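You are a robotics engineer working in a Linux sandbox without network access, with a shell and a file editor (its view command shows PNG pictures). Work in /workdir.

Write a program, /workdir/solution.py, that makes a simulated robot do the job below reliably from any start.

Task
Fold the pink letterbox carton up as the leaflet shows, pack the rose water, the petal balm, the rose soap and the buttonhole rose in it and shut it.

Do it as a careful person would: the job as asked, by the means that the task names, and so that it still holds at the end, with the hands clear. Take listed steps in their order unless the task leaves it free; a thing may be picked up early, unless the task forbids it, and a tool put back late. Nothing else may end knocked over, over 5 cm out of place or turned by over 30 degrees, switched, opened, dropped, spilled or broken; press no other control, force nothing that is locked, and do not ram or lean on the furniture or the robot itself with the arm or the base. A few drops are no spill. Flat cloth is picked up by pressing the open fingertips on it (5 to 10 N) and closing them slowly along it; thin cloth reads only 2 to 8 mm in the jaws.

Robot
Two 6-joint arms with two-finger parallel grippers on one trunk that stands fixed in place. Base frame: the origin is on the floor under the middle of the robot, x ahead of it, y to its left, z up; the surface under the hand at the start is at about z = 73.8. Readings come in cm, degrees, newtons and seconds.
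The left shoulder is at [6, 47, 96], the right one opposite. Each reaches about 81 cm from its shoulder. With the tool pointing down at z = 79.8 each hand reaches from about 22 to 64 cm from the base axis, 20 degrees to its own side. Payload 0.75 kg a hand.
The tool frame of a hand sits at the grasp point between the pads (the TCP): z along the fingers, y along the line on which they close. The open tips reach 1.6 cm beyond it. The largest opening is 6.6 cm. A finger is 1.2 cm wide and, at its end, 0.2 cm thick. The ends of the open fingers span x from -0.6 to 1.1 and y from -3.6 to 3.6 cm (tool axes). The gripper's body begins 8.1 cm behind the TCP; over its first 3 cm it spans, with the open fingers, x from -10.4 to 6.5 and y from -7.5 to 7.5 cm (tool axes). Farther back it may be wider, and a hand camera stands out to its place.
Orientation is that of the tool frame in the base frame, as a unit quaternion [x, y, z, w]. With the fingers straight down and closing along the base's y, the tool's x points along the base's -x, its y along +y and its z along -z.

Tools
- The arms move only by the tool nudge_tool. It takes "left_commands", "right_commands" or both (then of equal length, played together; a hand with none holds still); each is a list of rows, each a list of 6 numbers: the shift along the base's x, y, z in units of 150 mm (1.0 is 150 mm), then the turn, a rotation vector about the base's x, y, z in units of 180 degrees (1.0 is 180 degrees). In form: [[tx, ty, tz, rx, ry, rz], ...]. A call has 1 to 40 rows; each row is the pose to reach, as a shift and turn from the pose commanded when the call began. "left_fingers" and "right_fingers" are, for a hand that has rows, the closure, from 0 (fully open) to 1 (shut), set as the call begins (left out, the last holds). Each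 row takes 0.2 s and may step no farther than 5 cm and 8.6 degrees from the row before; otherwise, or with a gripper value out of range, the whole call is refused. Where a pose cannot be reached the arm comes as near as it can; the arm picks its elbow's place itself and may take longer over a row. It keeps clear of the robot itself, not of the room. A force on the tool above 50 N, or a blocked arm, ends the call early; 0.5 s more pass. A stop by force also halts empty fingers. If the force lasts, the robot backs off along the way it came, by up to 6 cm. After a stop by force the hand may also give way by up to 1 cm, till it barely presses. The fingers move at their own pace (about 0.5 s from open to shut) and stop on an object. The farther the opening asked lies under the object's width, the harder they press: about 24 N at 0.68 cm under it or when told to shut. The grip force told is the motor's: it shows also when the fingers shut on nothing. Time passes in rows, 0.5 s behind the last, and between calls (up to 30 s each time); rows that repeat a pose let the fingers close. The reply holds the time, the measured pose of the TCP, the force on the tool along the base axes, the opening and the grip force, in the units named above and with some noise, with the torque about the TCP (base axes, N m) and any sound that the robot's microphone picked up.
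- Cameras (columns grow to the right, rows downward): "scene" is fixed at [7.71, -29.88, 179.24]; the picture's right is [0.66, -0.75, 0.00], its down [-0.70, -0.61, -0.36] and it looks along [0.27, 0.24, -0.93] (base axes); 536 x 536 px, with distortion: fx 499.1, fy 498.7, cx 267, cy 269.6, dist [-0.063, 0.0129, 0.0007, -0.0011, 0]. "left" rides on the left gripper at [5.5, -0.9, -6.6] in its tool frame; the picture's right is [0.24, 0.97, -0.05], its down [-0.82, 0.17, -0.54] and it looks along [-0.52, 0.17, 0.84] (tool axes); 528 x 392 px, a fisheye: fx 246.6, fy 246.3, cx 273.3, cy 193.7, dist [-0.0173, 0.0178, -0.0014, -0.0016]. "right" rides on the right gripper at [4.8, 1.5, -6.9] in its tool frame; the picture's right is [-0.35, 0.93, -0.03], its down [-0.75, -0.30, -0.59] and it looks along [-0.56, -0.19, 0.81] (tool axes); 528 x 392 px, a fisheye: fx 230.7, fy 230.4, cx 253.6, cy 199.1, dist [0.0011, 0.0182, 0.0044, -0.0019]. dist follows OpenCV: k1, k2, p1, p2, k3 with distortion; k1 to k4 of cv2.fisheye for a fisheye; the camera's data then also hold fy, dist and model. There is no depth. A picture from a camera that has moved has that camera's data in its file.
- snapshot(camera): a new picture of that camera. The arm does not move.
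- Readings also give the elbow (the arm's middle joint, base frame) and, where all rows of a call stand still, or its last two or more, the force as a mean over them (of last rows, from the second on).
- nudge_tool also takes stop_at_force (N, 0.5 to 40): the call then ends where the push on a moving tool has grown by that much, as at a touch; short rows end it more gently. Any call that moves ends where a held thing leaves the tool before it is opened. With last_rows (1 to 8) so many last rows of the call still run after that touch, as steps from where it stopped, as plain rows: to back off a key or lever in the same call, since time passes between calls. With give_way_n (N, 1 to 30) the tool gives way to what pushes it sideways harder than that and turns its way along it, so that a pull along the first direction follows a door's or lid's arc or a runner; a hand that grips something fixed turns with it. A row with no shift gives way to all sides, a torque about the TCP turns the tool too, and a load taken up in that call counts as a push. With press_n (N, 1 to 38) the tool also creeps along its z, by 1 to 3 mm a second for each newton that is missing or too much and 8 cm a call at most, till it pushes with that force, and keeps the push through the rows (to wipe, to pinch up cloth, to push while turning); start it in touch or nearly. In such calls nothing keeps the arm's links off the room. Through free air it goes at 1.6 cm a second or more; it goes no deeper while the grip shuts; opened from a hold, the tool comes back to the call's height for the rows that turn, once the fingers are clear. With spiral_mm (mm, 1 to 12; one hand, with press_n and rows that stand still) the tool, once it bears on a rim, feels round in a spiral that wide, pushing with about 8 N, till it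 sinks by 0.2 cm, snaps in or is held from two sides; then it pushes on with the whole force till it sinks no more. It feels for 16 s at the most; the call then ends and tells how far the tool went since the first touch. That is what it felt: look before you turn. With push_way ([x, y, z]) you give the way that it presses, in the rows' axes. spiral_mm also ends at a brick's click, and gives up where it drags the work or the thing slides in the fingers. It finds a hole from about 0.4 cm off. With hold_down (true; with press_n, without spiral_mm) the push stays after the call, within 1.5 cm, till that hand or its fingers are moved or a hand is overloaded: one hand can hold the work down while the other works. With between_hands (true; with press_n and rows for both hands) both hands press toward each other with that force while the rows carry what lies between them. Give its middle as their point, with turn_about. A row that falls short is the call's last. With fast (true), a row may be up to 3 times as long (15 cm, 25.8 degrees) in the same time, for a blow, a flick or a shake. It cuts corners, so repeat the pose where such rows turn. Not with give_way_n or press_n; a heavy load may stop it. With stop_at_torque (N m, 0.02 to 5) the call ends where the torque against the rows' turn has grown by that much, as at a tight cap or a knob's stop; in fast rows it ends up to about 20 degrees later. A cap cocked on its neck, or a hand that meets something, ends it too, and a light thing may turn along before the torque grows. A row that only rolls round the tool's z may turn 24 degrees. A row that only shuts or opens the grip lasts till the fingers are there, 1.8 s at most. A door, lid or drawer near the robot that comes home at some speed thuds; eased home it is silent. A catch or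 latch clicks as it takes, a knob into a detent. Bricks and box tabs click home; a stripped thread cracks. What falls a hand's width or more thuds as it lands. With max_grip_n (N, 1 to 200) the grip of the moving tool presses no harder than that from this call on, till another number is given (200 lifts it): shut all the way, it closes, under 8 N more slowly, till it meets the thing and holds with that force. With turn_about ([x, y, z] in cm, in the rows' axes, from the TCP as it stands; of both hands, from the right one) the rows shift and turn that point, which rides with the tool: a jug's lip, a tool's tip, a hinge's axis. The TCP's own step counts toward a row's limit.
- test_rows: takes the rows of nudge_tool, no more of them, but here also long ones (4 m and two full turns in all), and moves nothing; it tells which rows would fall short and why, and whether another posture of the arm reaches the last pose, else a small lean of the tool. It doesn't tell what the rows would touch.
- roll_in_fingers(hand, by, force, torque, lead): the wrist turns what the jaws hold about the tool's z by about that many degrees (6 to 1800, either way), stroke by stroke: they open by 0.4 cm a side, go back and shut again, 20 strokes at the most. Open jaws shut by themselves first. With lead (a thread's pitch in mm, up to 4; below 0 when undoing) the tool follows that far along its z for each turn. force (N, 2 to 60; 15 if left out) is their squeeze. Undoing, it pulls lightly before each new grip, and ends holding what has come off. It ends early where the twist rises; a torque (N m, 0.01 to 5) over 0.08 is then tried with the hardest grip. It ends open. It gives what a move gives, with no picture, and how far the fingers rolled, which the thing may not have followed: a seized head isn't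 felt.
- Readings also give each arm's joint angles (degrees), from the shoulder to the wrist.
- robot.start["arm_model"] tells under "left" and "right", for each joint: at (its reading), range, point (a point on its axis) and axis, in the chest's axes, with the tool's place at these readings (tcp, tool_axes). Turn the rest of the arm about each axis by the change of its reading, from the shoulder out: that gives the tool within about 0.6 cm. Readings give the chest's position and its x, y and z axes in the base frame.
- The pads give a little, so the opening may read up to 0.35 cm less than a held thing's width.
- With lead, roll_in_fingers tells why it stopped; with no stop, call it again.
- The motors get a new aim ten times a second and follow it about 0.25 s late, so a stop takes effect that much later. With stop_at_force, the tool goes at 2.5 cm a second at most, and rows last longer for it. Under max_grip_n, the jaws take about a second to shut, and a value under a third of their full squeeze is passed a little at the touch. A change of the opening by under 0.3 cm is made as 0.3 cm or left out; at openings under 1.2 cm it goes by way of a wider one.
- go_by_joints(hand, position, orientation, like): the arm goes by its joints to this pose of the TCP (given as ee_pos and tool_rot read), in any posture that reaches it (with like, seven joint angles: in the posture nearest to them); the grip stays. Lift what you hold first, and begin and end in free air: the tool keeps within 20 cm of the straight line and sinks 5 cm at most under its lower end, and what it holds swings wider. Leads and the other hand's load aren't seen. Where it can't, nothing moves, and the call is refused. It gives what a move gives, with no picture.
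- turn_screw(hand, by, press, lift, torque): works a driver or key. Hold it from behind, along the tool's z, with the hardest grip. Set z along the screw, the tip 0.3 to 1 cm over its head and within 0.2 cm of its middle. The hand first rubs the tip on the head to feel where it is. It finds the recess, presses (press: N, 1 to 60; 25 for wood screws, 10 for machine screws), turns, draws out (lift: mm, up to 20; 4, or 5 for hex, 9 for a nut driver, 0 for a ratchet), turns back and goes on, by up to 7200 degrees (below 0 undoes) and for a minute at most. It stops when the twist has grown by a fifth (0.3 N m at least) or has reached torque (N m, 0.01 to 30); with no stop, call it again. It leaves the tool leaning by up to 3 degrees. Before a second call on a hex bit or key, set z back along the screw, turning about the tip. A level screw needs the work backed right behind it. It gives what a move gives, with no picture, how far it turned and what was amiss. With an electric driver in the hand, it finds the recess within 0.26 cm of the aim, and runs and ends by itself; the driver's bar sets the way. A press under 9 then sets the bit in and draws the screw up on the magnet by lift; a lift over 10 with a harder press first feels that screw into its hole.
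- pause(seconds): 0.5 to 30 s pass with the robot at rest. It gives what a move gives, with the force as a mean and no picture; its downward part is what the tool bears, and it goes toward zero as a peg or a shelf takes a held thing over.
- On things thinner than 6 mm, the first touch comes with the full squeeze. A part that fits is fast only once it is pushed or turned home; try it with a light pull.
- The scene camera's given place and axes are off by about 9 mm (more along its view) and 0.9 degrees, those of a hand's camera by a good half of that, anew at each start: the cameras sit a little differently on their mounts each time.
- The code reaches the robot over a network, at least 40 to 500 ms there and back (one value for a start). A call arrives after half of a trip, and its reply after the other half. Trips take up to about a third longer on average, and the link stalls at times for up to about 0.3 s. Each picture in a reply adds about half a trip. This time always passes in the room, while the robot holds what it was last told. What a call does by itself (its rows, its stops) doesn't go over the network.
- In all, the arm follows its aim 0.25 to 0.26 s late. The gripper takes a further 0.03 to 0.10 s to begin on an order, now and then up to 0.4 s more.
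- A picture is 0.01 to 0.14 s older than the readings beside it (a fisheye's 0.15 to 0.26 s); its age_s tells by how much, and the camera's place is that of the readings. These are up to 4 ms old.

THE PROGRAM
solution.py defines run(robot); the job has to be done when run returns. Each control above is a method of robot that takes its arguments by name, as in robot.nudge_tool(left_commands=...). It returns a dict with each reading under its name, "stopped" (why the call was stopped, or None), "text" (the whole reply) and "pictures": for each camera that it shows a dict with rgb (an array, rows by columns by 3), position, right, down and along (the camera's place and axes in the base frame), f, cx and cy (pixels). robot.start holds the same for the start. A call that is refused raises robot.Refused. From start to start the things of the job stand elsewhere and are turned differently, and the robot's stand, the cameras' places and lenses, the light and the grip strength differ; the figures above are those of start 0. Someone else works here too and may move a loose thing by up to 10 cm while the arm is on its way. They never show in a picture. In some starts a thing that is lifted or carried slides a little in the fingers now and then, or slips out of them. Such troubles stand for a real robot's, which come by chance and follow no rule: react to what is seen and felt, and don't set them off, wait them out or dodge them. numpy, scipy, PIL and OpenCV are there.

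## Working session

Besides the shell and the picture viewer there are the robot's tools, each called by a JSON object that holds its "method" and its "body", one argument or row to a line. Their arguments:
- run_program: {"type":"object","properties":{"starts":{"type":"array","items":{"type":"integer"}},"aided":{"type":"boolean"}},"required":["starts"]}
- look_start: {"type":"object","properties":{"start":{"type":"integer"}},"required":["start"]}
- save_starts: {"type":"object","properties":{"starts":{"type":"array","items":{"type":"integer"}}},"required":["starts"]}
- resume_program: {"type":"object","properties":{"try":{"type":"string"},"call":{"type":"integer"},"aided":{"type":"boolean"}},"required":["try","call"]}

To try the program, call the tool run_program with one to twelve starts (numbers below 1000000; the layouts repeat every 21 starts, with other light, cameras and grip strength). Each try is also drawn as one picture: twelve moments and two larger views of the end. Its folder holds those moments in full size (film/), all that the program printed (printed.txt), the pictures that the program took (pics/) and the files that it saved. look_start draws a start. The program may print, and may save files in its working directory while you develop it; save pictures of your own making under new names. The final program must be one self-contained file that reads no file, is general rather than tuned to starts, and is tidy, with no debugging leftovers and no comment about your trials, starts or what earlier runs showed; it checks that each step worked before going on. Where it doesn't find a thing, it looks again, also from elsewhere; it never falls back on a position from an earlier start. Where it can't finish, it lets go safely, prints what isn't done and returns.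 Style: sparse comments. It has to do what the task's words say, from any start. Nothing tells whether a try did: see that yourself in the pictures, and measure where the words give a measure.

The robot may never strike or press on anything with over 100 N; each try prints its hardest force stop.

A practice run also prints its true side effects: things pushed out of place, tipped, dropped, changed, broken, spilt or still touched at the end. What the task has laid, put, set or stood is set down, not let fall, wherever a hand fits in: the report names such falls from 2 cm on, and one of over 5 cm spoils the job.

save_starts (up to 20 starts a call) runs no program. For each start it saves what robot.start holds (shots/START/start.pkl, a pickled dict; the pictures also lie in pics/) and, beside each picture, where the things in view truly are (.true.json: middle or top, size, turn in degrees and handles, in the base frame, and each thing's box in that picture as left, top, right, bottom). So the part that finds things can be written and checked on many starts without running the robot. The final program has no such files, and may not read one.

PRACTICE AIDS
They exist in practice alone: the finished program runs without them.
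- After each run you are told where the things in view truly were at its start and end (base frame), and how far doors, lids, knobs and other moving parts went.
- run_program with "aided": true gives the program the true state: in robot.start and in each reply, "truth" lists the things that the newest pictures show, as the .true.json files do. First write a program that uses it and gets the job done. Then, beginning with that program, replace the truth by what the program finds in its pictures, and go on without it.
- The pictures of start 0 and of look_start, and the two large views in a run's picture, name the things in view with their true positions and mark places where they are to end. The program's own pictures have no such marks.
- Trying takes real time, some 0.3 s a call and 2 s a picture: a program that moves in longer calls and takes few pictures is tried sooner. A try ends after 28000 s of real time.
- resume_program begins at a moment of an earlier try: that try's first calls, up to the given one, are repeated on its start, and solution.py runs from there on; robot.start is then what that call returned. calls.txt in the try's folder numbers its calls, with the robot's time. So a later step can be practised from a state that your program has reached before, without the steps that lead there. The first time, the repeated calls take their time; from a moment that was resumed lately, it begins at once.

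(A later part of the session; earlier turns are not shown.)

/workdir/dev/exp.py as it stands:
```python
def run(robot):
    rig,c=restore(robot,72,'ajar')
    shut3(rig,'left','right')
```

```bash
cd /workdir && wc -l src/*.py dev/*.py && cat build.sh dry.sh
```

```text
   168 src/a_geometry.py
    98 src/b_carton.py
    68 src/c_blank.py
   163 src/d_arms.py
    80 src/e_calibrate.py
    61 src/g_grips.py
   128 src/h_job.py
   246 src/i_fold.py
    71 src/k_shut.py
    27 dev/base0.py
    75 dev/base1.py
   103 dev/devtail.py
     3 dev/exp.py
    38 dev/exp_side.py
    48 dev/feas.py
    53 dev/fit1.py
    25 dev/kincal.py
    15 dev/lib.py
    50 dev/model1.py
   234 dev/steps.py
   234 dev/steps_073.py
    34 dev/util.py
  2022 total
#!/bin/bash
cd /workdir; cat src/*.py dev/devtail.py dev/steps.py dev/exp.py > solution.py; python3 -m py_compile solution.py
#!/bin/bash
cd /workdir; ./build.sh; mkdir -p /tmp/dry; cd /tmp/dry; python3 -c "
exec(open('/workdir/solution.py').read()); run(Dummy())" | grep -E "LIMIT|CHECK"
```

```bash
cd /workdir && cat src/a_geometry.py src/b_carton.py src/c_blank.py
```

```text
"""Folds the letterbox carton, packs the four gifts in it and shuts it."""
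import re

import cv2
import numpy as np
from scipy.optimize import least_squares
from scipy.spatial.transform import Rotation

HANDS = ('left', 'right')
SIDE = {'left': 1, 'right': -1}
REACH = 59.2
OPEN = 6.6


class Missed(Exception):
    """An attempt at a step went wrong."""


class Failed(Exception):
    """The job cannot be finished."""


# ---------------------------------------------------------------- geometry

def vec(*values):
    return np.array(values, float)


X, Y, UP = np.eye(3)


def unit(v):
    v = np.asarray(v, float)
    return v / np.linalg.norm(v)


def sin(deg):
    return np.sin(np.radians(deg))


def cos(deg):
    return np.cos(np.radians(deg))


def wrap(deg):
    return (deg + 180) % 360 - 180


def heading(v):
    return np.degrees(np.arctan2(v[1], v[0]))


def rot(axis, deg):
    x, y, z = axis
    K = np.array([[0, -z, y], [z, 0, -x], [-y, x, 0]]) / np.sqrt(x * x + y * y + z * z)
    return np.eye(3) + sin(deg) * K + (1 - cos(deg)) * K @ K


def turn(rotvec):
    return Rotation.from_rotvec(rotvec, degrees=True).as_matrix()


def turn_of(R):
    return Rotation.from_matrix(R).as_rotvec(degrees=True)


def frame(z, x):
    z = unit(z)
    x = unit(x - z * (x @ z))
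    return np.column_stack([x, np.cross(z, x), z])


def lean(way, deg):
    """Direction that points down, tipped by deg toward a level way."""
    return unit([way[0], way[1], 0]) * sin(deg) - UP * cos(deg)


def between(a, b, t):
    return a[0] + (b[0] - a[0]) * t, turn(turn_of(b[1] @ a[1].T) * t) @ a[1]


DOWN = frame(-UP, -X)


def shoulder(hand):
    return vec(6, 47 * SIDE[hand], 96)


def stretch(hand, p, R):
    return np.linalg.norm(p - 19.97 * R[:, 2] - shoulder(hand))


def joints(hand, p, R):
    w = p - 19.97 * R[:, 2] - shoulder(hand)
    a, b, d = 30.585, 30.0, np.clip(np.linalg.norm(w), 1, 60.58)
    crank = np.arctan2(5.955, 30)
    waist = heading(w)
    lift = np.degrees(np.arctan2(np.hypot(w[0], w[1]), w[2]) - np.arccos((a * a + d * d - b * b) / (2 * a * d)) - crank)
    bend = np.degrees(np.pi - np.arccos((a * a + b * b - d * d) / (2 * a * b)) + crank)
    M = (rot(UP, waist) @ rot(Y, lift + bend)).T @ R
    return vec(waist, lift, bend, heading(M[:, 2]), np.degrees(np.arccos(np.clip(M[2, 2], -1, 1))), heading([-M[2, 0], M[2, 1]]))


def arm_chain(hand, q):
    """Elbow, wrist, TCP and tool axes at the joint angles q."""
    upper = rot(UP, q[0]) @ rot(Y, q[1])
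    fore = upper @ rot(Y, q[2])
    R = fore @ rot(UP, q[3]) @ rot(Y, q[4]) @ rot(UP, q[5])
    elbow = shoulder(hand) + upper @ vec(5.955, 0, 30)
    wrist = elbow + 30 * fore[:, 2]
    return elbow, wrist, wrist + 19.97 * R[:, 2], R


# ---------------------------------------------------------------- cameras

class View:
    """A picture together with its camera."""

    def __init__(self, picture):
        self.rgb = np.asarray(picture['rgb'], np.float32)
        self.p = vec(*picture['position'])
        self.R = Rotation.from_matrix(np.column_stack([picture[k] for k in ('right', 'down', 'along')])).as_matrix()
        self.f = vec(picture['f'], picture.get('fy', picture['f']))
        self.c = vec(picture['cx'], picture['cy'])
        self.fisheye = picture.get('model') == 'fisheye'
        self.dist = np.r_[picture.get('dist', []), np.zeros(5)]

    def moved(self, shift, rotvec, about):
        other = View.__new__(View)
        other.__dict__.update(self.__dict__)
        R = turn(rotvec)
        other.p, other.R = R @ (self.p - about) + about + shift, R @ self.R
        return other

    def _lens(self, c):
        d = self.dist
        if self.fisheye:
            r = np.hypot(c[..., 0], c[..., 1]) + 1e-9
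            t = np.minimum(np.arctan2(r, c[..., 2]), 1.6)
            return c[..., :2] * (t * (1 + t ** 2 * (d[0] + t ** 2 * (d[1] + t ** 2 * (d[2] + t ** 2 * d[3])))) / r)[..., None]
        depth = np.maximum(c[..., 2], 1e-3)
        a, b = c[..., 0] / depth, c[..., 1] / depth
        r2 = np.minimum(a * a + b * b, 2.0)
        k = 1 + r2 * (d[0] + r2 * (d[1] + r2 * d[4]))
        return np.stack([a * k + 2 * d[2] * a * b + d[3] * (r2 + 2 * a * a), b * k + d[2] * (r2 + 2 * b * b) + 2 * d[3] * a * b], -1)

    def project(self, points):
        return self._lens((points - self.p) @ self.R) * self.f + self.c

    def rays(self, pixels):
        goal = (np.asarray(pixels, float) - self.c) / self.f
        m = goal.copy()
        for _ in range(8):
            r = np.linalg.norm(m, axis=-1, keepdims=True) + 1e-9
            c = np.concatenate([m * np.sin(r) / r, np.cos(r)] if self.fisheye else [m, np.ones_like(r)], -1)
            m = m + goal - self._lens(c)
        return (c / np.linalg.norm(c, axis=-1, keepdims=True)) @ self.R.T

    def on_level(self, pixels, z):
        d = self.rays(pixels)
        return self.p + d * ((z - self.p[2]) / np.minimum(d[..., 2:], -1e-3))


def sample(image, pixels, outside=0, nearest=False):
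    uv = np.asarray(pixels, np.float32)
    return cv2.remap(image, uv[..., 0], uv[..., 1], cv2.INTER_NEAREST if nearest else cv2.INTER_LINEAR, borderValue=outside)


# ---------------------------------------------------------------- the carton
# Carton frame: origin under the middle of its bottom, +Y toward the lid, Z up. '+' and '-' name the two X sides.

HALF = 0.14


def blank_panels():
    """name: (parent, point on its crease, crease axis, outline), as the blank lies flat."""
    def both(half):
        return half + [(-x, y) for x, y in half[::-1]]

    panels = {
        'bottom': (None, (0, 0), (1, 0), both([(10.15, -8.15), (10.15, 8.15)])),
        'front': ('bottom', (0, -8.15), (-1, 0), both([(10.2, -13.5), (10.2, -8.15)])),
        'top': ('front', (0, -13.5), (-1, 0), both([(9.9, -14.2), (9.9, -13.5)])),
        'inner': ('top', (0, -14.2), (-1, 0),
                  both([(3.9, -19.3), (4.1, -19.6), (7.1, -19.6), (7.3, -19.3), (9.55, -19.3), (9.9, -14.2)])),
        'back': ('bottom', (0, 8.15), (1, 0), both([(10.2, 8.15), (10.2, 13.45)])),
        'lid': ('back', (0, 13.45), (1, 0), both([(9.7, 13.45), (9.7, 28.7)])),
        'flap': ('lid', (0, 28.7), (1, 0), both([(9.2, 28.7), (8.0, 33.2)]))}
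    paired = {
        'side': ('bottom', (10.15, 0), (0, -1), [(10.15, -7.8), (15.45, -7.8), (15.45, 7.8), (10.15, 7.8)]),
        'front ear': ('side', (0, -7.8), (-1, 0), [(10.5, -7.8), (10.5, -13.8), (14.25, -13.8), (15.15, -11.85), (15.15, -7.8)]),
        'back ear': ('side', (0, 7.8), (1, 0), [(15.3, 7.8), (15.3, 11.85), (14.3, 13.8), (10.5, 13.8), (10.5, 7.8)]),
        'wing': ('lid', (9.7, 0), (0, -1), [(9.7, 13.95), (11.0, 14.6), (12.6, 16.2), (14.2, 18.9), (14.2, 26.3), (9.7, 28.0)])}
    for s, sign in ((1, '+'), (-1, '-')):
        for name, (parent, at, axis, outline) in paired.items():
            panels[name + sign] = (parent + sign * (parent == 'side'), (s * at[0], at[1]), (axis[0], s * axis[1]),
                                   [(s * x, y) for x, y in outline][::s])
    return panels


PANELS = blank_panels()
NAMES = list(PANELS)
OUTLINES = [np.array(panel[3], np.float32) for panel in PANELS.values()]


def edge_samples(step=0.5):
    """Points along the outlines and slots: panel number, place, outward normal, whether on a crease."""
    slots = [(0, np.array([(c - 1.8, -7.8), (c - 1.8, -7.35), (c + 1.8, -7.35), (c + 1.8, -7.8)])) for c in (5.6, -5.6)]
    rows = []
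    for k, (panel, loop) in enumerate(list(enumerate(OUTLINES)) + slots):
        for a, b in zip(loop, np.roll(loop, -1, 0)):
            n = max(1, int(np.linalg.norm(b - a) / step))
            out = unit([b[1] - a[1], a[0] - b[0]])
            for t in (np.arange(n) + 0.5) / n:
                p = a + (b - a) * t
                beyond = tuple(map(float, p + 0.03 * out))
                crease = k < len(OUTLINES) and any(cv2.pointPolygonTest(o, beyond, False) > 0 for o in OUTLINES)
                rows.append([panel, *p, 0, *out, 0, crease])
    rows = np.array(rows)
    return rows[:, 0].astype(int), rows[:, 1:4], rows[:, 4:7], rows[:, 7] > 0


EDGE_PANEL, EDGE_AT, EDGE_OUT, EDGE_CREASE = edge_samples()


class Carton:
    """Where the carton stands and how far each crease is folded."""

    def __init__(self, origin, yaw, angles=None):
        self.origin, self.yaw, self.R = vec(*origin), yaw, rot(UP, yaw)
        self.angles = {name: 0.0 for name in NAMES[1:]} | (angles or {})
        self.poses = {'bottom': (self.origin + HALF * UP, self.R)}
        for name in NAMES[1:]:
            parent, at, axis, _ = PANELS[name]
            (t, R), fold, o = self.poses[parent], rot((*axis, 0), self.angles[name]), vec(*at, 0)
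            self.poses[name] = (t + R @ (o - fold @ o), R @ fold)

    def folded(self, angles):
        return Carton(self.origin, self.yaw, self.angles | angles)

    def at(self, x, y, z):
        return self.origin + self.R @ vec(x, y, z)

    def way(self, x, y, z=0):
        return self.R @ vec(x, y, z)

    def local(self, points):
        return (points - self.origin) @ self.R

    def to_base(self, p, R):
        return self.at(*p), self.R @ R

    def to_local(self, p, R):
        return self.local(p), self.R.T @ R

    def on(self, name, x, y, z=0):
        t, R = self.poses[name]
        return t + R @ vec(x, y, z)

    def edges(self):
        """Edge samples in the base frame: place, outward normal and the panel's normal."""
        t = np.array([self.poses[n][0] for n in NAMES])[EDGE_PANEL]
        R = np.array([self.poses[n][1] for n in NAMES])[EDGE_PANEL]
        return t + np.einsum('nij,nj->ni', R, EDGE_AT), np.einsum('nij,nj->ni', R, EDGE_OUT), R[:, :, 2]


# ---------------------------------------------------------------- finding the flat blank

def robot_mask(view):
    """Where the picture shows the black robot or nothing."""
    red = cv2.blur(view.rgb[..., 0], (3, 3))
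    dark = (red < 0.3 * np.percentile(red, 97)).astype(np.uint8)
    size = 11 if view.fisheye else 5
    return cv2.dilate(cv2.morphologyEx(dark, cv2.MORPH_OPEN, np.ones((size, size))), np.ones((size - 2, size - 2)))


def find_blank(view, table):
    """Coarse pose of the blank, by matching its outline with a top view of the table."""
    xs, ys = np.arange(-10, 100, 0.5), np.arange(-85, 85, 0.5)
    ground = np.stack([*np.meshgrid(xs, ys), np.full((len(ys), len(xs)), table)], -1)
    pixels = view.project(ground)
    top = np.log(sample(cv2.GaussianBlur(view.rgb, (0, 0), 1), pixels) + 12)
    seen = cv2.erode(1 - sample(robot_mask(view), pixels, 1, True), np.ones((7, 7)))
    tone = cv2.GaussianBlur(top @ np.float32([1, -2, 1.6]), (0, 0), 1)
    slope = np.dstack([cv2.Sobel(tone, cv2.CV_32F, 1, 0), cv2.Sobel(tone, cv2.CV_32F, 0, 1)])
    slope *= (seen / np.maximum(np.linalg.norm(slope, axis=2), 0.6))[..., None]
    best = (-1, None)
    for yaw in range(0, 360, 2):
        R = rot(UP, yaw)
        cell = np.round(2 * EDGE_AT[~EDGE_CREASE] @ R.T).astype(int) + 72
        pattern = np.zeros((145, 145, 2), np.float32)
        np.add.at(pattern, (cell[:, 1], cell[:, 0]), -(EDGE_OUT[~EDGE_CREASE] @ R.T)[:, :2])
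        _, score, _, (i, j) = cv2.minMaxLoc(cv2.matchTemplate(slope, pattern, cv2.TM_CCORR) / len(cell))
        if score > best[0]:
            best = (score, Carton((xs[i + 72], ys[j + 72], table), yaw))
    return best


def fit_camera(view, carton, about, start=np.zeros(6), spans=(30, 30, 20, 12, 8, 5, 3, 3)):
    """Shift and turn of the camera that lay the flat blank's outline on the picture, its information and its support."""
    tone = cv2.GaussianBlur(view.rgb @ np.float32([0.3, 0, 0.7]), (0, 0), 0.7)
    mask = robot_mask(view)
    P, N, _ = (a[~EDGE_CREASE] for a in carton.edges())
    prior = np.diag(np.repeat([1.5, 4.0], 3) ** -2.0)
    x = start.copy()
    for span in spans:
        cam = view.moved(x[:3], x[3:], about)
        Q = P + UP * HALF * np.where(((cam.p - P) * N).sum(1) > 0, -1, 1)[:, None]
        uv = cam.project(Q)
        n = (cam.project(Q + 0.05 * np.cross(UP, N)) - uv)[:, ::-1] * [1, -1]
        n /= np.linalg.norm(n, axis=1, keepdims=True) + 1e-9
        n *= np.sign(((cam.project(Q + 0.05 * N) - uv) * n).sum(1))[:, None]
        s = np.arange(-span - 1, span + 1.01, 0.5)
        line = uv[:, None] + s[:, None] * n[:, None]
        profile, hidden = sample(tone, line), sample(mask, line, 1, True) > 0
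        drop = (profile[:, :-4] - profile[:, 4:]) * ~(hidden[:, :-4] | hidden[:, 4:])
        k = (drop * np.exp(-0.5 * (s[2:-2] / span) ** 2)).argmax(1).clip(1, len(s) - 6)
        a, b, c = (drop[np.arange(len(k)), k + j] for j in (-1, 0, 1))
        found = uv + n * (s[k + 2] + 0.5 * np.clip(0.5 * (a - c) / np.minimum(a - 2 * b + c, -1e-3), -1, 1))[:, None]
        ok = b > 0.07 * np.percentile(tone, 97)

        def miss(x):
            return ((view.moved(x[:3], x[3:], about).project(Q[ok]) - found[ok]) * n[ok]).sum(1)

        for _ in range(3):
            r = miss(x)
            J = np.stack([(miss(x + 1e-3 * e) - r) / 1e-3 for e in np.eye(6)], 1)
            w = 1 / (max(0.6, span / 5) ** 2 + r * r)
            information = J.T @ (J * w[:, None]) + prior
            x = x - np.linalg.solve(information, J.T @ (w * r) + prior @ x)
    visible = ~hidden[:, len(s) // 2]
    return x, information, (abs(miss(x)) < 1.5).sum() / max(visible.sum(), 100)
```

```bash
cd /workdir && cat src/d_arms.py src/e_calibrate.py
```

```text
# ---------------------------------------------------------------- the arms

STIFFNESS = vec(147, 265, 300, 75, 117, 40)
TIP = vec(0.27, 0, 1.6)


def tip_at(point, R, side=0.0, push=(0, 0, 0)):
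    """Waypoint that puts the fingertips' middle, or a point that far to its side, on a point."""
    return point - R @ (TIP + side * Y), R, vec(*push)


class Arm:
    """One arm: its calibration and the state of the friction compensation. Poses are true poses of the TCP."""

    def __init__(self, hand, reply):
        self.hand = hand
        self.offsets, self.shift, self.mount = np.zeros(6), np.zeros(3), np.zeros(6)
        self.band = vec(0.16, 1.25, 0.45, 0.15, 0.25, 0.35)
        self.sag = vec(0, 1.45, 0.4, 0, 0, 0)
        self.force = np.zeros(3)
        self.going, self.bias = np.zeros(6), np.zeros(6)
        self.read(reply)
        self.sent = (self.raw[0], DOWN if np.linalg.norm(turn_of(self.raw[1] @ DOWN.T)) < 5 else self.raw[1])
        self.aim = self.pose

    def read(self, reply):
        self.raw = vec(*reply[self.hand + '_ee_pos']), Rotation.from_quat(reply[self.hand + '_tool_rot']).as_matrix()
        self.q = joints(self.hand, *self.raw)
        self.opening, self.load = reply[self.hand + '_opening'], reply[self.hand + '_ft_force'][2]

    @property
    def pose(self):
        _, _, p, R = arm_chain(self.hand, self.q + self.offsets)
        return p + self.shift, R

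    def joints_for(self, pose):
        return joints(self.hand, pose[0] - self.shift, pose[1]) - self.offsets

    def give(self, q, force):
        """How far the joints yield when the fingertips push with a force."""
        at = arm_chain(self.hand, q)[2]
        levers = np.array([arm_chain(self.hand, q + 0.1 * e)[2] - at for e in np.eye(6)]) / np.radians(0.1) / 100
        return np.degrees(levers @ force / STIFFNESS)

    def command(self, pose, force):
        """The pose to send so that the soft, sticky joints go on to the given one and push there with the force."""
        q = self.joints_for(pose)
        self.going = np.clip(self.going + wrap(q - self.joints_for(self.aim)) / 0.12, -1, 1)
        self.aim, self.force = pose, force
        lead = self.band * self.going - self.sag + self.bias + (self.give(q, force) if force.any() else 0)
        return arm_chain(self.hand, q + lead)[2:]

    def route(self, goal, height):
        """Poses that rise to a height, cross over while the wrist turns within its range, and come down on the goal."""
        self.bias = np.zeros(6)
        ends = [(np.r_[p[:2], max(p[2], height)], R) for p, R in (self.aim, goal[:2])]
        a, b = (self.joints_for(pose) for pose in ends)
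        n = 1 + int(abs(b - a).max() / 30)
        turns = [arm_chain(self.hand, a + (b - a) * k / n + self.offsets)[3] for k in range(1, n)]
        return [ends[0]] + [(ends[0][0] + (ends[1][0] - ends[0][0]) * (k + 1) / n, R) for k, R in enumerate(turns)] + [ends[1], goal]

    def tip(self, side=0.0):
        p, R = self.pose
        return p + R @ (TIP + side * Y)

    def true_view(self, view):
        """The hand camera's picture with its calibrated place."""
        (p0, R0), (p, R) = self.raw, self.pose
        return view.moved(p + R @ self.mount[:3] - p0, turn_of(R @ turn(self.mount[3:]) @ R0.T), p0)


class Rig:
    """Moves the arms and takes pictures."""

    def __init__(self, robot):
        self.robot = robot
        self.arms = {hand: Arm(hand, robot.start) for hand in HANDS}
        self.heard = ''

    def call(self, name, **arguments):
        reply = getattr(self.robot, name)(**arguments)
        self.heard += str(reply.get('heard', ''))
        if 'left_ee_pos' in reply:
            for arm in self.arms.values():
                arm.read(reply)
        return reply

    def go(self, hand, pose):
        """Go by the joints, which also makes the commanded pose known again."""
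        arm = self.arms[hand]
        q = arm.joints_for(pose)
        p, R = arm_chain(hand, q)[2:]
        self.call('go_by_joints', hand=hand, position=p.tolist(), orientation=Rotation.from_matrix(R).as_quat().tolist())
        arm.sent, arm.aim, arm.bias, arm.going, arm.force = (p, R), pose, np.zeros(6), np.zeros(6), np.zeros(3)

    def picture(self, camera):
        return View(self.call('snapshot', camera=camera)['pictures'][camera])

    def move(self, paths, step=2.5, rest=0, fingers=None, **options):
        """Take the hands along their waypoints (place, axes and perhaps a push), together; tells why it was stopped, if it was."""
        paths = {hand: path if isinstance(path, list) else [path] for hand, path in paths.items()}
        wanted = {hand: [] for hand in paths}
        for k in range(max(map(len, paths.values())) + rest):
            legs = {hand: ((*self.arms[hand].aim, self.arms[hand].force), (*path[min(k, len(path) - 1)], np.zeros(3)))
                    for hand, path in paths.items()}
            n = max(1, *(int(np.ceil(max(np.linalg.norm(b[0] - a[0]) / step, np.linalg.norm(turn_of(b[1] @ a[1].T)) / 6,
                                         np.linalg.norm(b[2] - a[2]) / 7))) for a, b in legs.values()))
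            for hand, (a, b) in legs.items():
                wanted[hand] += [self.arms[hand].command(between(a, b, t), a[2] + (b[2] - a[2]) * t) for t in np.arange(1, n + 1) / n]
        for hand, closure in (fingers or {}).items():
            options[hand + '_fingers'] = float(closure)
        return self.send(wanted, **options)

    def send(self, wanted, **options):
        rows = {hand: [self.arms[hand].sent] for hand in wanted}
        for poses in zip(*wanted.values()):
            legs = {hand: (rows[hand][-1], within_reach(hand, pose)) for hand, pose in zip(wanted, poses)}
            n = max(1, *(int(np.ceil(max(np.linalg.norm(b[0] - a[0]) / 4.8, np.linalg.norm(turn_of(b[1] @ a[1].T)) / 8.2)))
                         for a, b in legs.values()))
            for hand, (a, b) in legs.items():
                rows[hand] += [between(a, b, (i + 1) / n) for i in range(n)]
        done, total = 0, len(rows[hand]) - 1
        while done < total:
            n = min(40, total - done)
            while any(np.linalg.norm(turn_of(R @ r[done][1].T)) > 100 for r in rows.values() for _, R in r[done:done + n + 1]):
                n -= 1
            for hand, r in rows.items():
                p0, R0 = r[done]
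                options[hand + '_commands'] = [np.r_[(p - p0) / 15, turn_of(R @ R0.T) / 180].tolist() for p, R in r[done + 1:done + n + 1]]
                self.arms[hand].sent = r[done + n]
            reply = self.call('nudge_tool', **options)
            short = re.search(r'\(row (\d+): (.*?); short by ([\d.]+) cm', ' '.join(str(v) for k, v in reply.items() if 'out of reach' in k))
            if reply['stopped'] or short:
                for hand, r in rows.items():
                    arm = self.arms[hand]
                    arm.sent, arm.aim, arm.bias, arm.going = arm.raw, arm.pose, np.zeros(6), np.zeros(6)
                    if not reply['stopped']:
                        a, b = r[done + int(short[1]) - 1], r[done + int(short[1])]
                        missing = float(short[3]) * any(k.startswith(hand + ' hand out') for k in reply)
                        arm.sent = between(b, a, min(1, missing / (np.linalg.norm(b[0] - a[0]) + 1e-6)))
                return reply['stopped'] or short[2]
            done += n
        return None

    def settle(self, *hands, within=0.2, tries=3, most=3.0):
        """Correct the commands until the hands stand where they were aimed; tells whether they do."""
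        for attempt in range(tries + 1):
            off = [self.arms[h] for h in hands if np.linalg.norm(self.arms[h].pose[0] - self.arms[h].aim[0]) > within]
            if not off or attempt == tries:
                return not off
            for arm in off:
                error = wrap(arm.joints_for((arm.aim[0], arm.pose[1]) if attempt else arm.aim) - arm.q)
                arm.going = np.where(abs(error) > 0.1, np.sign(error), arm.going)
                arm.bias = np.clip(arm.bias + 0.9 * error, -most, most)
            self.move({arm.hand: arm.aim for arm in off})


def within_reach(hand, pose):
    p, R = pose
    wrist = p - 19.97 * R[:, 2] - shoulder(hand)
    return p - wrist * max(0.0, 1 - REACH / np.linalg.norm(wrist)), R


# ---------------------------------------------------------------- calibration

def hand_axes(hand, p, z, roll=0):
    """Tool axes with the fingers along z; at roll 0 the hand camera is on the shoulder's side."""
    return frame(z, rot(UP, roll) @ ((shoulder(hand) - p) * [1, 1, 0]))


def parked(hand):
    return vec(30, 45 * SIDE[hand], 106), DOWN


def survey_poses(hand, carton):
    middle = carton.at(0, 6, 0)
    for ahead, aside, height, out, across, roll in (
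            (-2, 10, 22, 10, 0, 0), (-8, 10, 13, -10, 20, 60), (2, 8, 12, 15, 25, 110), (-6, -4, 12, 38, 5, 70),
            (4, 0, 13, 40, -15, 10), (-8, -2, 11, 30, -25, -50), (0, 6, 12, 25, -20, -110), (2, 16, 13, -5, -15, -70),
            (-8, 6, 10, 20, 15, -40), (-4, 12, 9, 5, -25, 30)):
        p = middle + vec(ahead, aside * SIDE[hand], height)
        p[0] = max(p[0], 32)
        way = unit((p - shoulder(hand)) * [1, 1, 0])
        R = hand_axes(hand, p, rot(way, across * SIDE[hand]) @ lean(way, out), roll * SIDE[hand])
        yield p - way * max(0, stretch(hand, p, R) - 57), R


def solve_calibration(rig, blank, sights):
    """Fit both arms' offsets, their cameras' mounts and the blank's place to the camera poses seen against the blank."""
    def apply(x):
        for k, arm in enumerate(rig.arms.values()):
            arm.offsets, arm.shift, arm.mount = np.split(x[4 + 15 * k:19 + 15 * k], [6, 9])
        return Carton(blank.origin + x[:3], blank.yaw + x[3])

    def misses(x):
        carton, rows = apply(x), []
        for hand, q, tool_p, tool_R, weight in sights:
            arm = rig.arms[hand]
            _, _, p, R = arm_chain(hand, q + arm.offsets)
            shift = p + arm.shift + R @ arm.mount[:3] - carton.at(*tool_p)
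            rows.append(weight @ np.r_[shift, turn_of(R @ turn(arm.mount[3:]) @ (carton.R @ tool_R).T)])
        return np.r_[np.concatenate(rows), x / spread]

    spread = np.r_[[5] * 4, ([0.5, 0.5, 0.5, 3, 3, 3] + [0.4] * 3 + [0.7] * 3 + [0.5] * 3) * 2]
    fit = least_squares(misses, np.zeros(34), loss='soft_l1')
    print(fit.x[:4], fit.x[4:19], fit.x[19:], np.linalg.norm(fit.fun[:-34].reshape(-1, 6), axis=1).round(1), sep='\n')  # dev
    return apply(fit.x)


def calibrate(rig):
    """Find the blank and calibrate the arms and all three cameras against it."""
    for hand in HANDS:
        rig.go(hand, parked(hand))
    scene = rig.picture('scene')
    score, blank = find_blank(scene, 74.2)
    if score < 0.25:
        raise Failed('the flat carton is not to be seen')
    x, _, _ = fit_camera(scene, blank, blank.origin, spans=(8, 8, 5, 3, 3))
    scene = scene.moved(x[:3], x[3:], blank.origin)
    sights, carton = [], blank
    for hand, arm in rig.arms.items():
        for k, pose in enumerate(survey_poses(hand, blank)):
            rig.move({hand: pose}, step=4, rest=1)
            view = rig.picture(hand)
            guess = arm.true_view(view)
            R = guess.R @ view.R.T
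            start = np.r_[guess.p - R @ (view.p - arm.raw[0]) - arm.raw[0], turn_of(R)]
            x, information, support = fit_camera(view, carton, arm.raw[0], start)
            for nudge in np.r_[np.eye(6)[:2], -np.eye(6)[:2]] * 2.5:
                if support < 0.7:
                    x, information, support = max((x, information, support), fit_camera(view, carton, arm.raw[0], start + nudge),
                                                  key=lambda fit: fit[2])
            DEV.setdefault('cal', []).append((hand, view, arm.raw, arm.sent, arm.going.copy(), x, support, arm.opening))  # dev
            if support > 0.6:
                weight = np.linalg.cholesky(np.linalg.inv(np.linalg.inv(information) + np.diag(np.repeat([0.06, 0.15], 3) ** 2))).T
                sights.append((hand, arm.q, carton.local(arm.raw[0] + x[:3]), carton.R.T @ turn(x[3:]) @ arm.raw[1], weight))
            if sights and k in (0, 2, 5, 9):
                carton = solve_calibration(rig, blank, sights)
        rig.move({hand: parked(hand)}, step=4)
    rig.scene = scene.moved(carton.origin - blank.origin, UP * (carton.yaw - blank.yaw), blank.origin)
    return carton
```

```bash
cd /workdir && cat src/g_grips.py src/h_job.py src/k_shut.py
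```

```text
# ---------------------------------------------------------------- planning how the gifts are taken and laid

# name: length, width, height, grip force
GIFTS = {'rose water': (7.4, 3.2, 2.6, 12), 'rose soap': (5.8, 3.6, 2.2, 10), 'petal balm': (5.1, 5.1, 2.4, 12),
         'buttonhole rose': (12.0, 0.8, 4.0, 6)}
WATER, SOAP, BALM, ROSE = GIFTS


def arrangements():
    """Ways to lay the gifts out in the carton: for each its X, Y and the direction of its length."""
    for y in (1, -1):
        for x in (1, -1):
            yield {WATER: (5.4 * x, 0.2 - 2.0 * y, 90), SOAP: (-5.2 * x, 0.2 - 2.6 * y, 90), BALM: (0.2 * x, 0.2 - 2.0 * y, 0),
                   ROSE: (-0.6 * x, 0.2 + 3.8 * y, 90 - 90 * x)}


def gripper_points(opening):
    """Points on the outside of the fingers, the gripper's body and its camera, in the tool frame."""
    fingers = [(0.27 + x * (0.5 + 0.12 * up), y * (opening / 2 + 0.2 + 0.36 * up), 1.6 - up)
               for up in (0, 2, 4, 5, 6, 8) for x in (-1, 1) for y in (-1, 1)]
    return np.array(fingers + [(0, 7.5, -8.1), (0, -7.5, -8.1), (-10.4, 0, -9), (7.5, 2.5, -6), (7.5, -2.5, -6)])


def strain(hand, p, R):
    """How far a pose lies beyond what the arm does with ease."""
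    q = joints(hand, p, R)
    body = p + gripper_points(6)[-5:] @ R.T
    platform = np.minimum(20.5 - body[:, 0], 87 - body[:, 2]).max()
    return (max(0, stretch(hand, p, R) - 57.5) + max(0, 19 - stretch(hand, p, R)) + max(0, platform)
            + 0.2 * (max(0, 18 - q[4]) + max(0, q[4] - 120) + max(0, abs(q[5]) - 165)))


def gripping(name, middle, R):
    """Pose of the tool that holds a gift whose middle is over this point of the surface."""
    height, beyond = (1.9, 1.1) if name == ROSE else (1.3, 0.65 - 0.9 * abs(R[2, 1]))
    return tip_at(middle + height * UP + beyond * R[:, 2], R)[:2]


def plan_grip(name, middle, along, carton, slot):
    """The cheapest way to take a gift to its slot: cost, hand, tool axes where it lies and tool axes in the carton."""
    spot, best = carton.at(*slot[:2], 0.45), (np.inf,)
    outside = gripper_points(GIFTS[name][1] + 1)
    for hand in HANDS:
        for pitch, roll in [(p, r) for r in (0, 10, -10, 20, -20, 30, -30) for p in sorted(range(-48, 49, 8), key=abs)]:
            held = rot(X, roll) @ rot(Y, pitch) @ DOWN
            cost = abs(pitch) + (1.5 if name == ROSE else 4) * abs(roll)
            if cost >= best[0]:
                continue
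            for flip in (0, 180):
                lay = rot(UP, carton.yaw + slot[2] + flip) @ held
                p = gripping(name, spot, lay)[0]
                x, y, z = carton.local(p + outside @ lay.T).T
                rubs = max(0, np.minimum(6 - z, np.maximum(abs(x) - 9.6, abs(y - 0.2) - 7.1)).max())
                takes = [rot(UP, along + flip + a) @ held for a in range(0, 360, {BALM: 20, ROSE: 360}.get(name, 180))]
                efforts = [100 * strain(hand, *gripping(name, middle + 4 * UP, R)) + abs(joints(hand, middle, R)[5]) / 30 for R in takes]
                total = cost + min(efforts) + 100 * (rubs + strain(hand, p + 5 * UP, lay))
                if total < best[0]:
                    best = (total, hand, takes[np.argmin(efforts)], lay)
    return best


# ---------------------------------------------------------------- working on the carton

FLAT = Carton((0, 0, 0), 0)


class Hand:
    """An arm at work. Its waypoints (place, axes, push) are given in the carton's frame."""

    def __init__(self, job, name):
        self.job, self.name, self.arm = job, name, job.rig.arms[name]
        self.holds = None

    @property
    def other(self):
        return self.job.hands[HANDS[self.name == HANDS[0]]]

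    def here(self, up=0.0, back=0.0, push=(0, 0, 0)):
        p, R = self.arm.aim
        return *self.job.carton.to_local(p + up * UP - back * R[:, 2], R), vec(*push)

    def move(self, *path, jaws=None, grip=None, other=None, braced=False, **options):
        """Go along the path. The other hand may follow a path of its own, or brace the carton against the pushes."""
        c = self.job.carton
        if braced:
            other = [self.other.here(push=(-push[0], -push[1], self.other.arm.force[2])) for _, _, push in path]
        paths = {hand.name: [(*c.to_base(p, R), c.R @ push) for p, R, push in way] for hand, way in ((self, path), (self.other, other)) if way}
        if jaws is not None:
            options['fingers'] = {self.name: 1 - min(jaws, OPEN) / OPEN}
        if jaws is not None or grip:
            options['max_grip_n'] = grip or 200
        why = self.job.rig.move(paths, **{'step': 1, **options})
        if why:
            raise Missed(why)

    def travel(self, goal, *path, height=9.0, step=2.5, **options):
        c = self.job.carton
        route = self.arm.route(c.to_base(*goal[:2]), c.origin[2] + height)
        self.move(*[(*c.to_local(*pose), np.zeros(3)) for pose in route], *path, step=step, **options)

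    def pinch(self, least=0.1, most=0.6, grip=None):
        self.move(self.here(), jaws=0, grip=grip, rest=6 if grip else 3)
        if not least < self.arm.opening < most:
            raise Missed(f'the jaws shut to {self.arm.opening} cm')

    def let_go(self, jaws, *path, step=1.5):
        self.move(*[self.here()] * 3, *path, jaws=jaws, step=step)

    def hold_down(self, point, R, force=30):
        """Press the carton on the table with the open fingertips."""
        if self.holds == point:
            return
        self.release()
        self.travel(tip_at(point + 2.5 * UP, R), jaws=OPEN)
        self.holds = point
        self.move(tip_at(point + 0.7 * UP, R), tip_at(point + 0.6 * UP, R, push=-0.5 * force * UP), step=0.7)
        self.move(self.here(push=-np.clip(1.5 * force - self.arm.load, 0.5 * force, 1.2 * force) * UP))

    def hold_front_wall(self):
        if self.holds == 'wall':
            return
        self.release()
        self.travel(self.job.tip((0, -7.8, 7)), jaws=3.5)
        self.move(self.job.tip((0, -7.8, 3.4)))
        self.holds = 'wall'
        self.pinch(0.6, 1.2)

    def release(self):
        """Stop holding the carton and rise clear of it."""
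        if self.holds:
            self.move(self.here(push=3 * UP))
            self.let_go(3 if self.holds == 'wall' else OPEN, self.here(up=7))
        self.holds = None

    def park(self):
        self.release()
        self.travel((*self.job.carton.to_local(*parked(self.name)), np.zeros(3)), height=18, step=4)

    def back_off(self):
        """Let go, get into free air whatever has happened, and make the commanded pose known again."""
        rig, arm, self.holds = self.job.rig, self.arm, None
        p, R = arm.pose
        rig.move({self.name: (p, R)})
        rig.move({self.name: (p, R)}, fingers={self.name: max(0, 1 - (arm.opening + 2) / OPEN)}, max_grip_n=200, rest=3)
        p = p + 4 * unit(UP - R[:, 2])
        rig.move({self.name: [(p, R), (p + 6 * UP, R)]}, step=1.5)
        rig.go(self.name, within_reach(self.name, (p + 7 * UP, R), 57))


class Job:
    """What is known about the work, and what its steps share."""

    def __init__(self, rig, carton):
        self.rig, self.carton = rig, carton
        self.near = 1 if cos(carton.yaw) < 0 else -1
        self.hands = {name: Hand(self, name) for name in HANDS}
        self.fore, self.rear = (self.hands[name] for name in HANDS[::self.near])

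    def angle(self, *creases):
        return sum(self.carton.angles[name] for name in creases)

    def axes(self, z):
        """Tool axes with the fingers along z and the hand camera on the robot's side."""
        return frame(z, self.near * X)

    def tip(self, point, tilt=0.0, finger=0.0, push=(0, 0, 0)):
        """Waypoint with the fingers tipped toward the lid, for the fingertip that stands that far toward the lid."""
        return tip_at(vec(*point), self.axes(lean(Y, tilt)), -self.near * finger, push)

    def look(self, expected=None, moved=1.5):
        """See where the carton is and how the creases stand that are expected at about these angles."""
        views = [self.rig.view(camera) for camera in ('scene', *HANDS)]
        self.carton = track(views, self.carton, expected or {}, moved)

    def insist(self, what, act, expected, done, tries=4):
        """Attempt a step until it is seen to be done."""
        for attempt in range(tries):
            try:
                act(attempt)
            except Missed as why:
                print(f'{what}: {why}')
                for hand in sorted(self.hands.values(), key=lambda hand: bool(hand.holds)):
                    hand.back_off()
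            self.look(expected)
            if done():
                return
        raise Failed(f'could not {what}')


# ---------------------------------------------------------------- shutting the lid

def raise_lid(job):
    """Lift the lid by its flap, scoop the shut fingers under it and push the back wall up."""
    hand = job.rear

    def under_lid(a, r):
        return job.tip((0, 13.45 + r * cos(a), 0.4 + r * sin(a)), -48)

    def behind_wall(a, tilt, force=0):
        return job.tip(FLAT.folded({'back': a}).on('back', 0, 12.35, -0.3), -tilt, 0, -force * Y)

    def lift(attempt):
        job.fore.hold_front_wall()
        take_flap(job)
        hand.move(*[by_flap(job, 0, a, 54, x=3) for a in (25, 50, 70 + 4 * attempt)], step=1.5, rest=5)
        hand.move(by_flap(job, 0, 50, 58, x=3), by_flap(job, 0, 25, 85), step=1.5)
        hand.move(by_flap(job, 0, 22, 66), step=1.5)
        hand.let_go(3, by_flap(job, 0, 22, 66, 8))

    def scoop(attempt):
        job.fore.hold_front_wall()
        hand.travel(job.tip((0, 35, 10), -40), job.tip((0, 32, 2.5), -48), under_lid(8, 13), height=13, step=1.5, jaws=0)
        hand.move(under_lid(25, 13), under_lid(45, 12.5), under_lid(70, 10), under_lid(82, 6), job.tip((0, 15.3, 2), -48),
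                  job.tip((0, 14.6, 0.25), -45), job.tip((0, 13, 0.25), -45))
        hand.move(behind_wall(20, 45, 1), behind_wall(45, 48, 1), behind_wall(72, 55, 2), behind_wall(86, 58, 2), step=0.6, rest=10, braced=True)
        hand.move(behind_wall(60, 55), behind_wall(40, 55), job.tip((0, 17, 6), -65), step=1.2, braced=True)

    if job.angle('back', 'lid') < 14:
        job.insist('lift the lid', lift, {'back': 2, 'lid': 20, 'flap': 64}, lambda: job.angle('back', 'lid') > 11)
    if job.angle('back') < 22:
        job.insist('push the back wall up', scoop, {'back': 35, 'lid': 31}, lambda: job.angle('back') > 22)


def shut_lid(job):
    """The rear hand brings back wall and lid over with its open jaws; the fore hand tucks the flap in and presses the lid home."""
    fore, rear = job.fore, job.rear

    def at(y, z, tilt=50, down=0):
        return job.tip((0, y, z), tilt, 0, -down * UP)

    def behind(a, tilt, force=0):
        return job.tip(FLAT.folded({'back': a}).on('back', 0, 12.15, -0.3), -tilt, OPEN / 2, -force * Y)

    def on_flap(ajar, flap, force, along=3.7, off=0):
        shape = FLAT.folded({'back': 87, 'lid': 93 - ajar, 'flap': flap})
        return job.tip(shape.on('flap', 0, 28.7 + along, -0.35 - off), 50, 0, force * Y)

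    def shut(attempt):
        raise_lid(job)
        fore.release()
        fore.travel(at(-11, 4), at(-8.6, 4), step=1.5, jaws=0)
        if attempt:
            rear.travel(at(24, 8, -70), height=12)
        rear.move(*[at(16.5, 6.8, -74)] * 2, behind(48, 74), jaws=OPEN)
        rear.move(behind(70, 72, 1), behind(82, 62, 1), behind(84, 45, 1), behind(85, 32), step=0.6, braced=True)
        fore.move(at(-12, 5), at(-13, 10))
        job.look({'back': 86.5, 'lid': 70.5, 'flap': 64})
        ajar, flap = 180 - job.angle('back', 'lid'), job.angle('flap')
        if not 16 < ajar < 32:
            raise Missed('the lid does not come down')
        fore.move(on_flap(ajar, flap - 3, 0, off=1), on_flap(ajar, 80, 1), step=0.8)
        fore.move(on_flap(ajar, 95, 1.5), on_flap(23, 112, 2), other=[behind(86, 32, 1), behind(86, 31, 2)], step=0.5)
        fore.move(on_flap(18, 112, 2, 3.3), on_flap(13, 104, 2, 2.5), other=[behind(86, 26, 2), behind(87, 21, 2)], step=0.4)
        fore.move(at(-9, 7, 45), at(-9, 11, 45), at(-5.5, 11, 45), at(-5.8, 5.6, 45), at(-5.8, 5.6, 45, 1.5), step=0.8, rest=3)
        rear.move(behind(70, 30), at(18, 16, -30))
        fore.move(at(-6, 8, 45), at(-13, 15, 45))

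    job.insist('shut the lid', shut, {'back': 88, 'lid': 92, 'flap': 87}, lambda: job.angle('back', 'lid') > 175 and job.angle('back') > 80)
```

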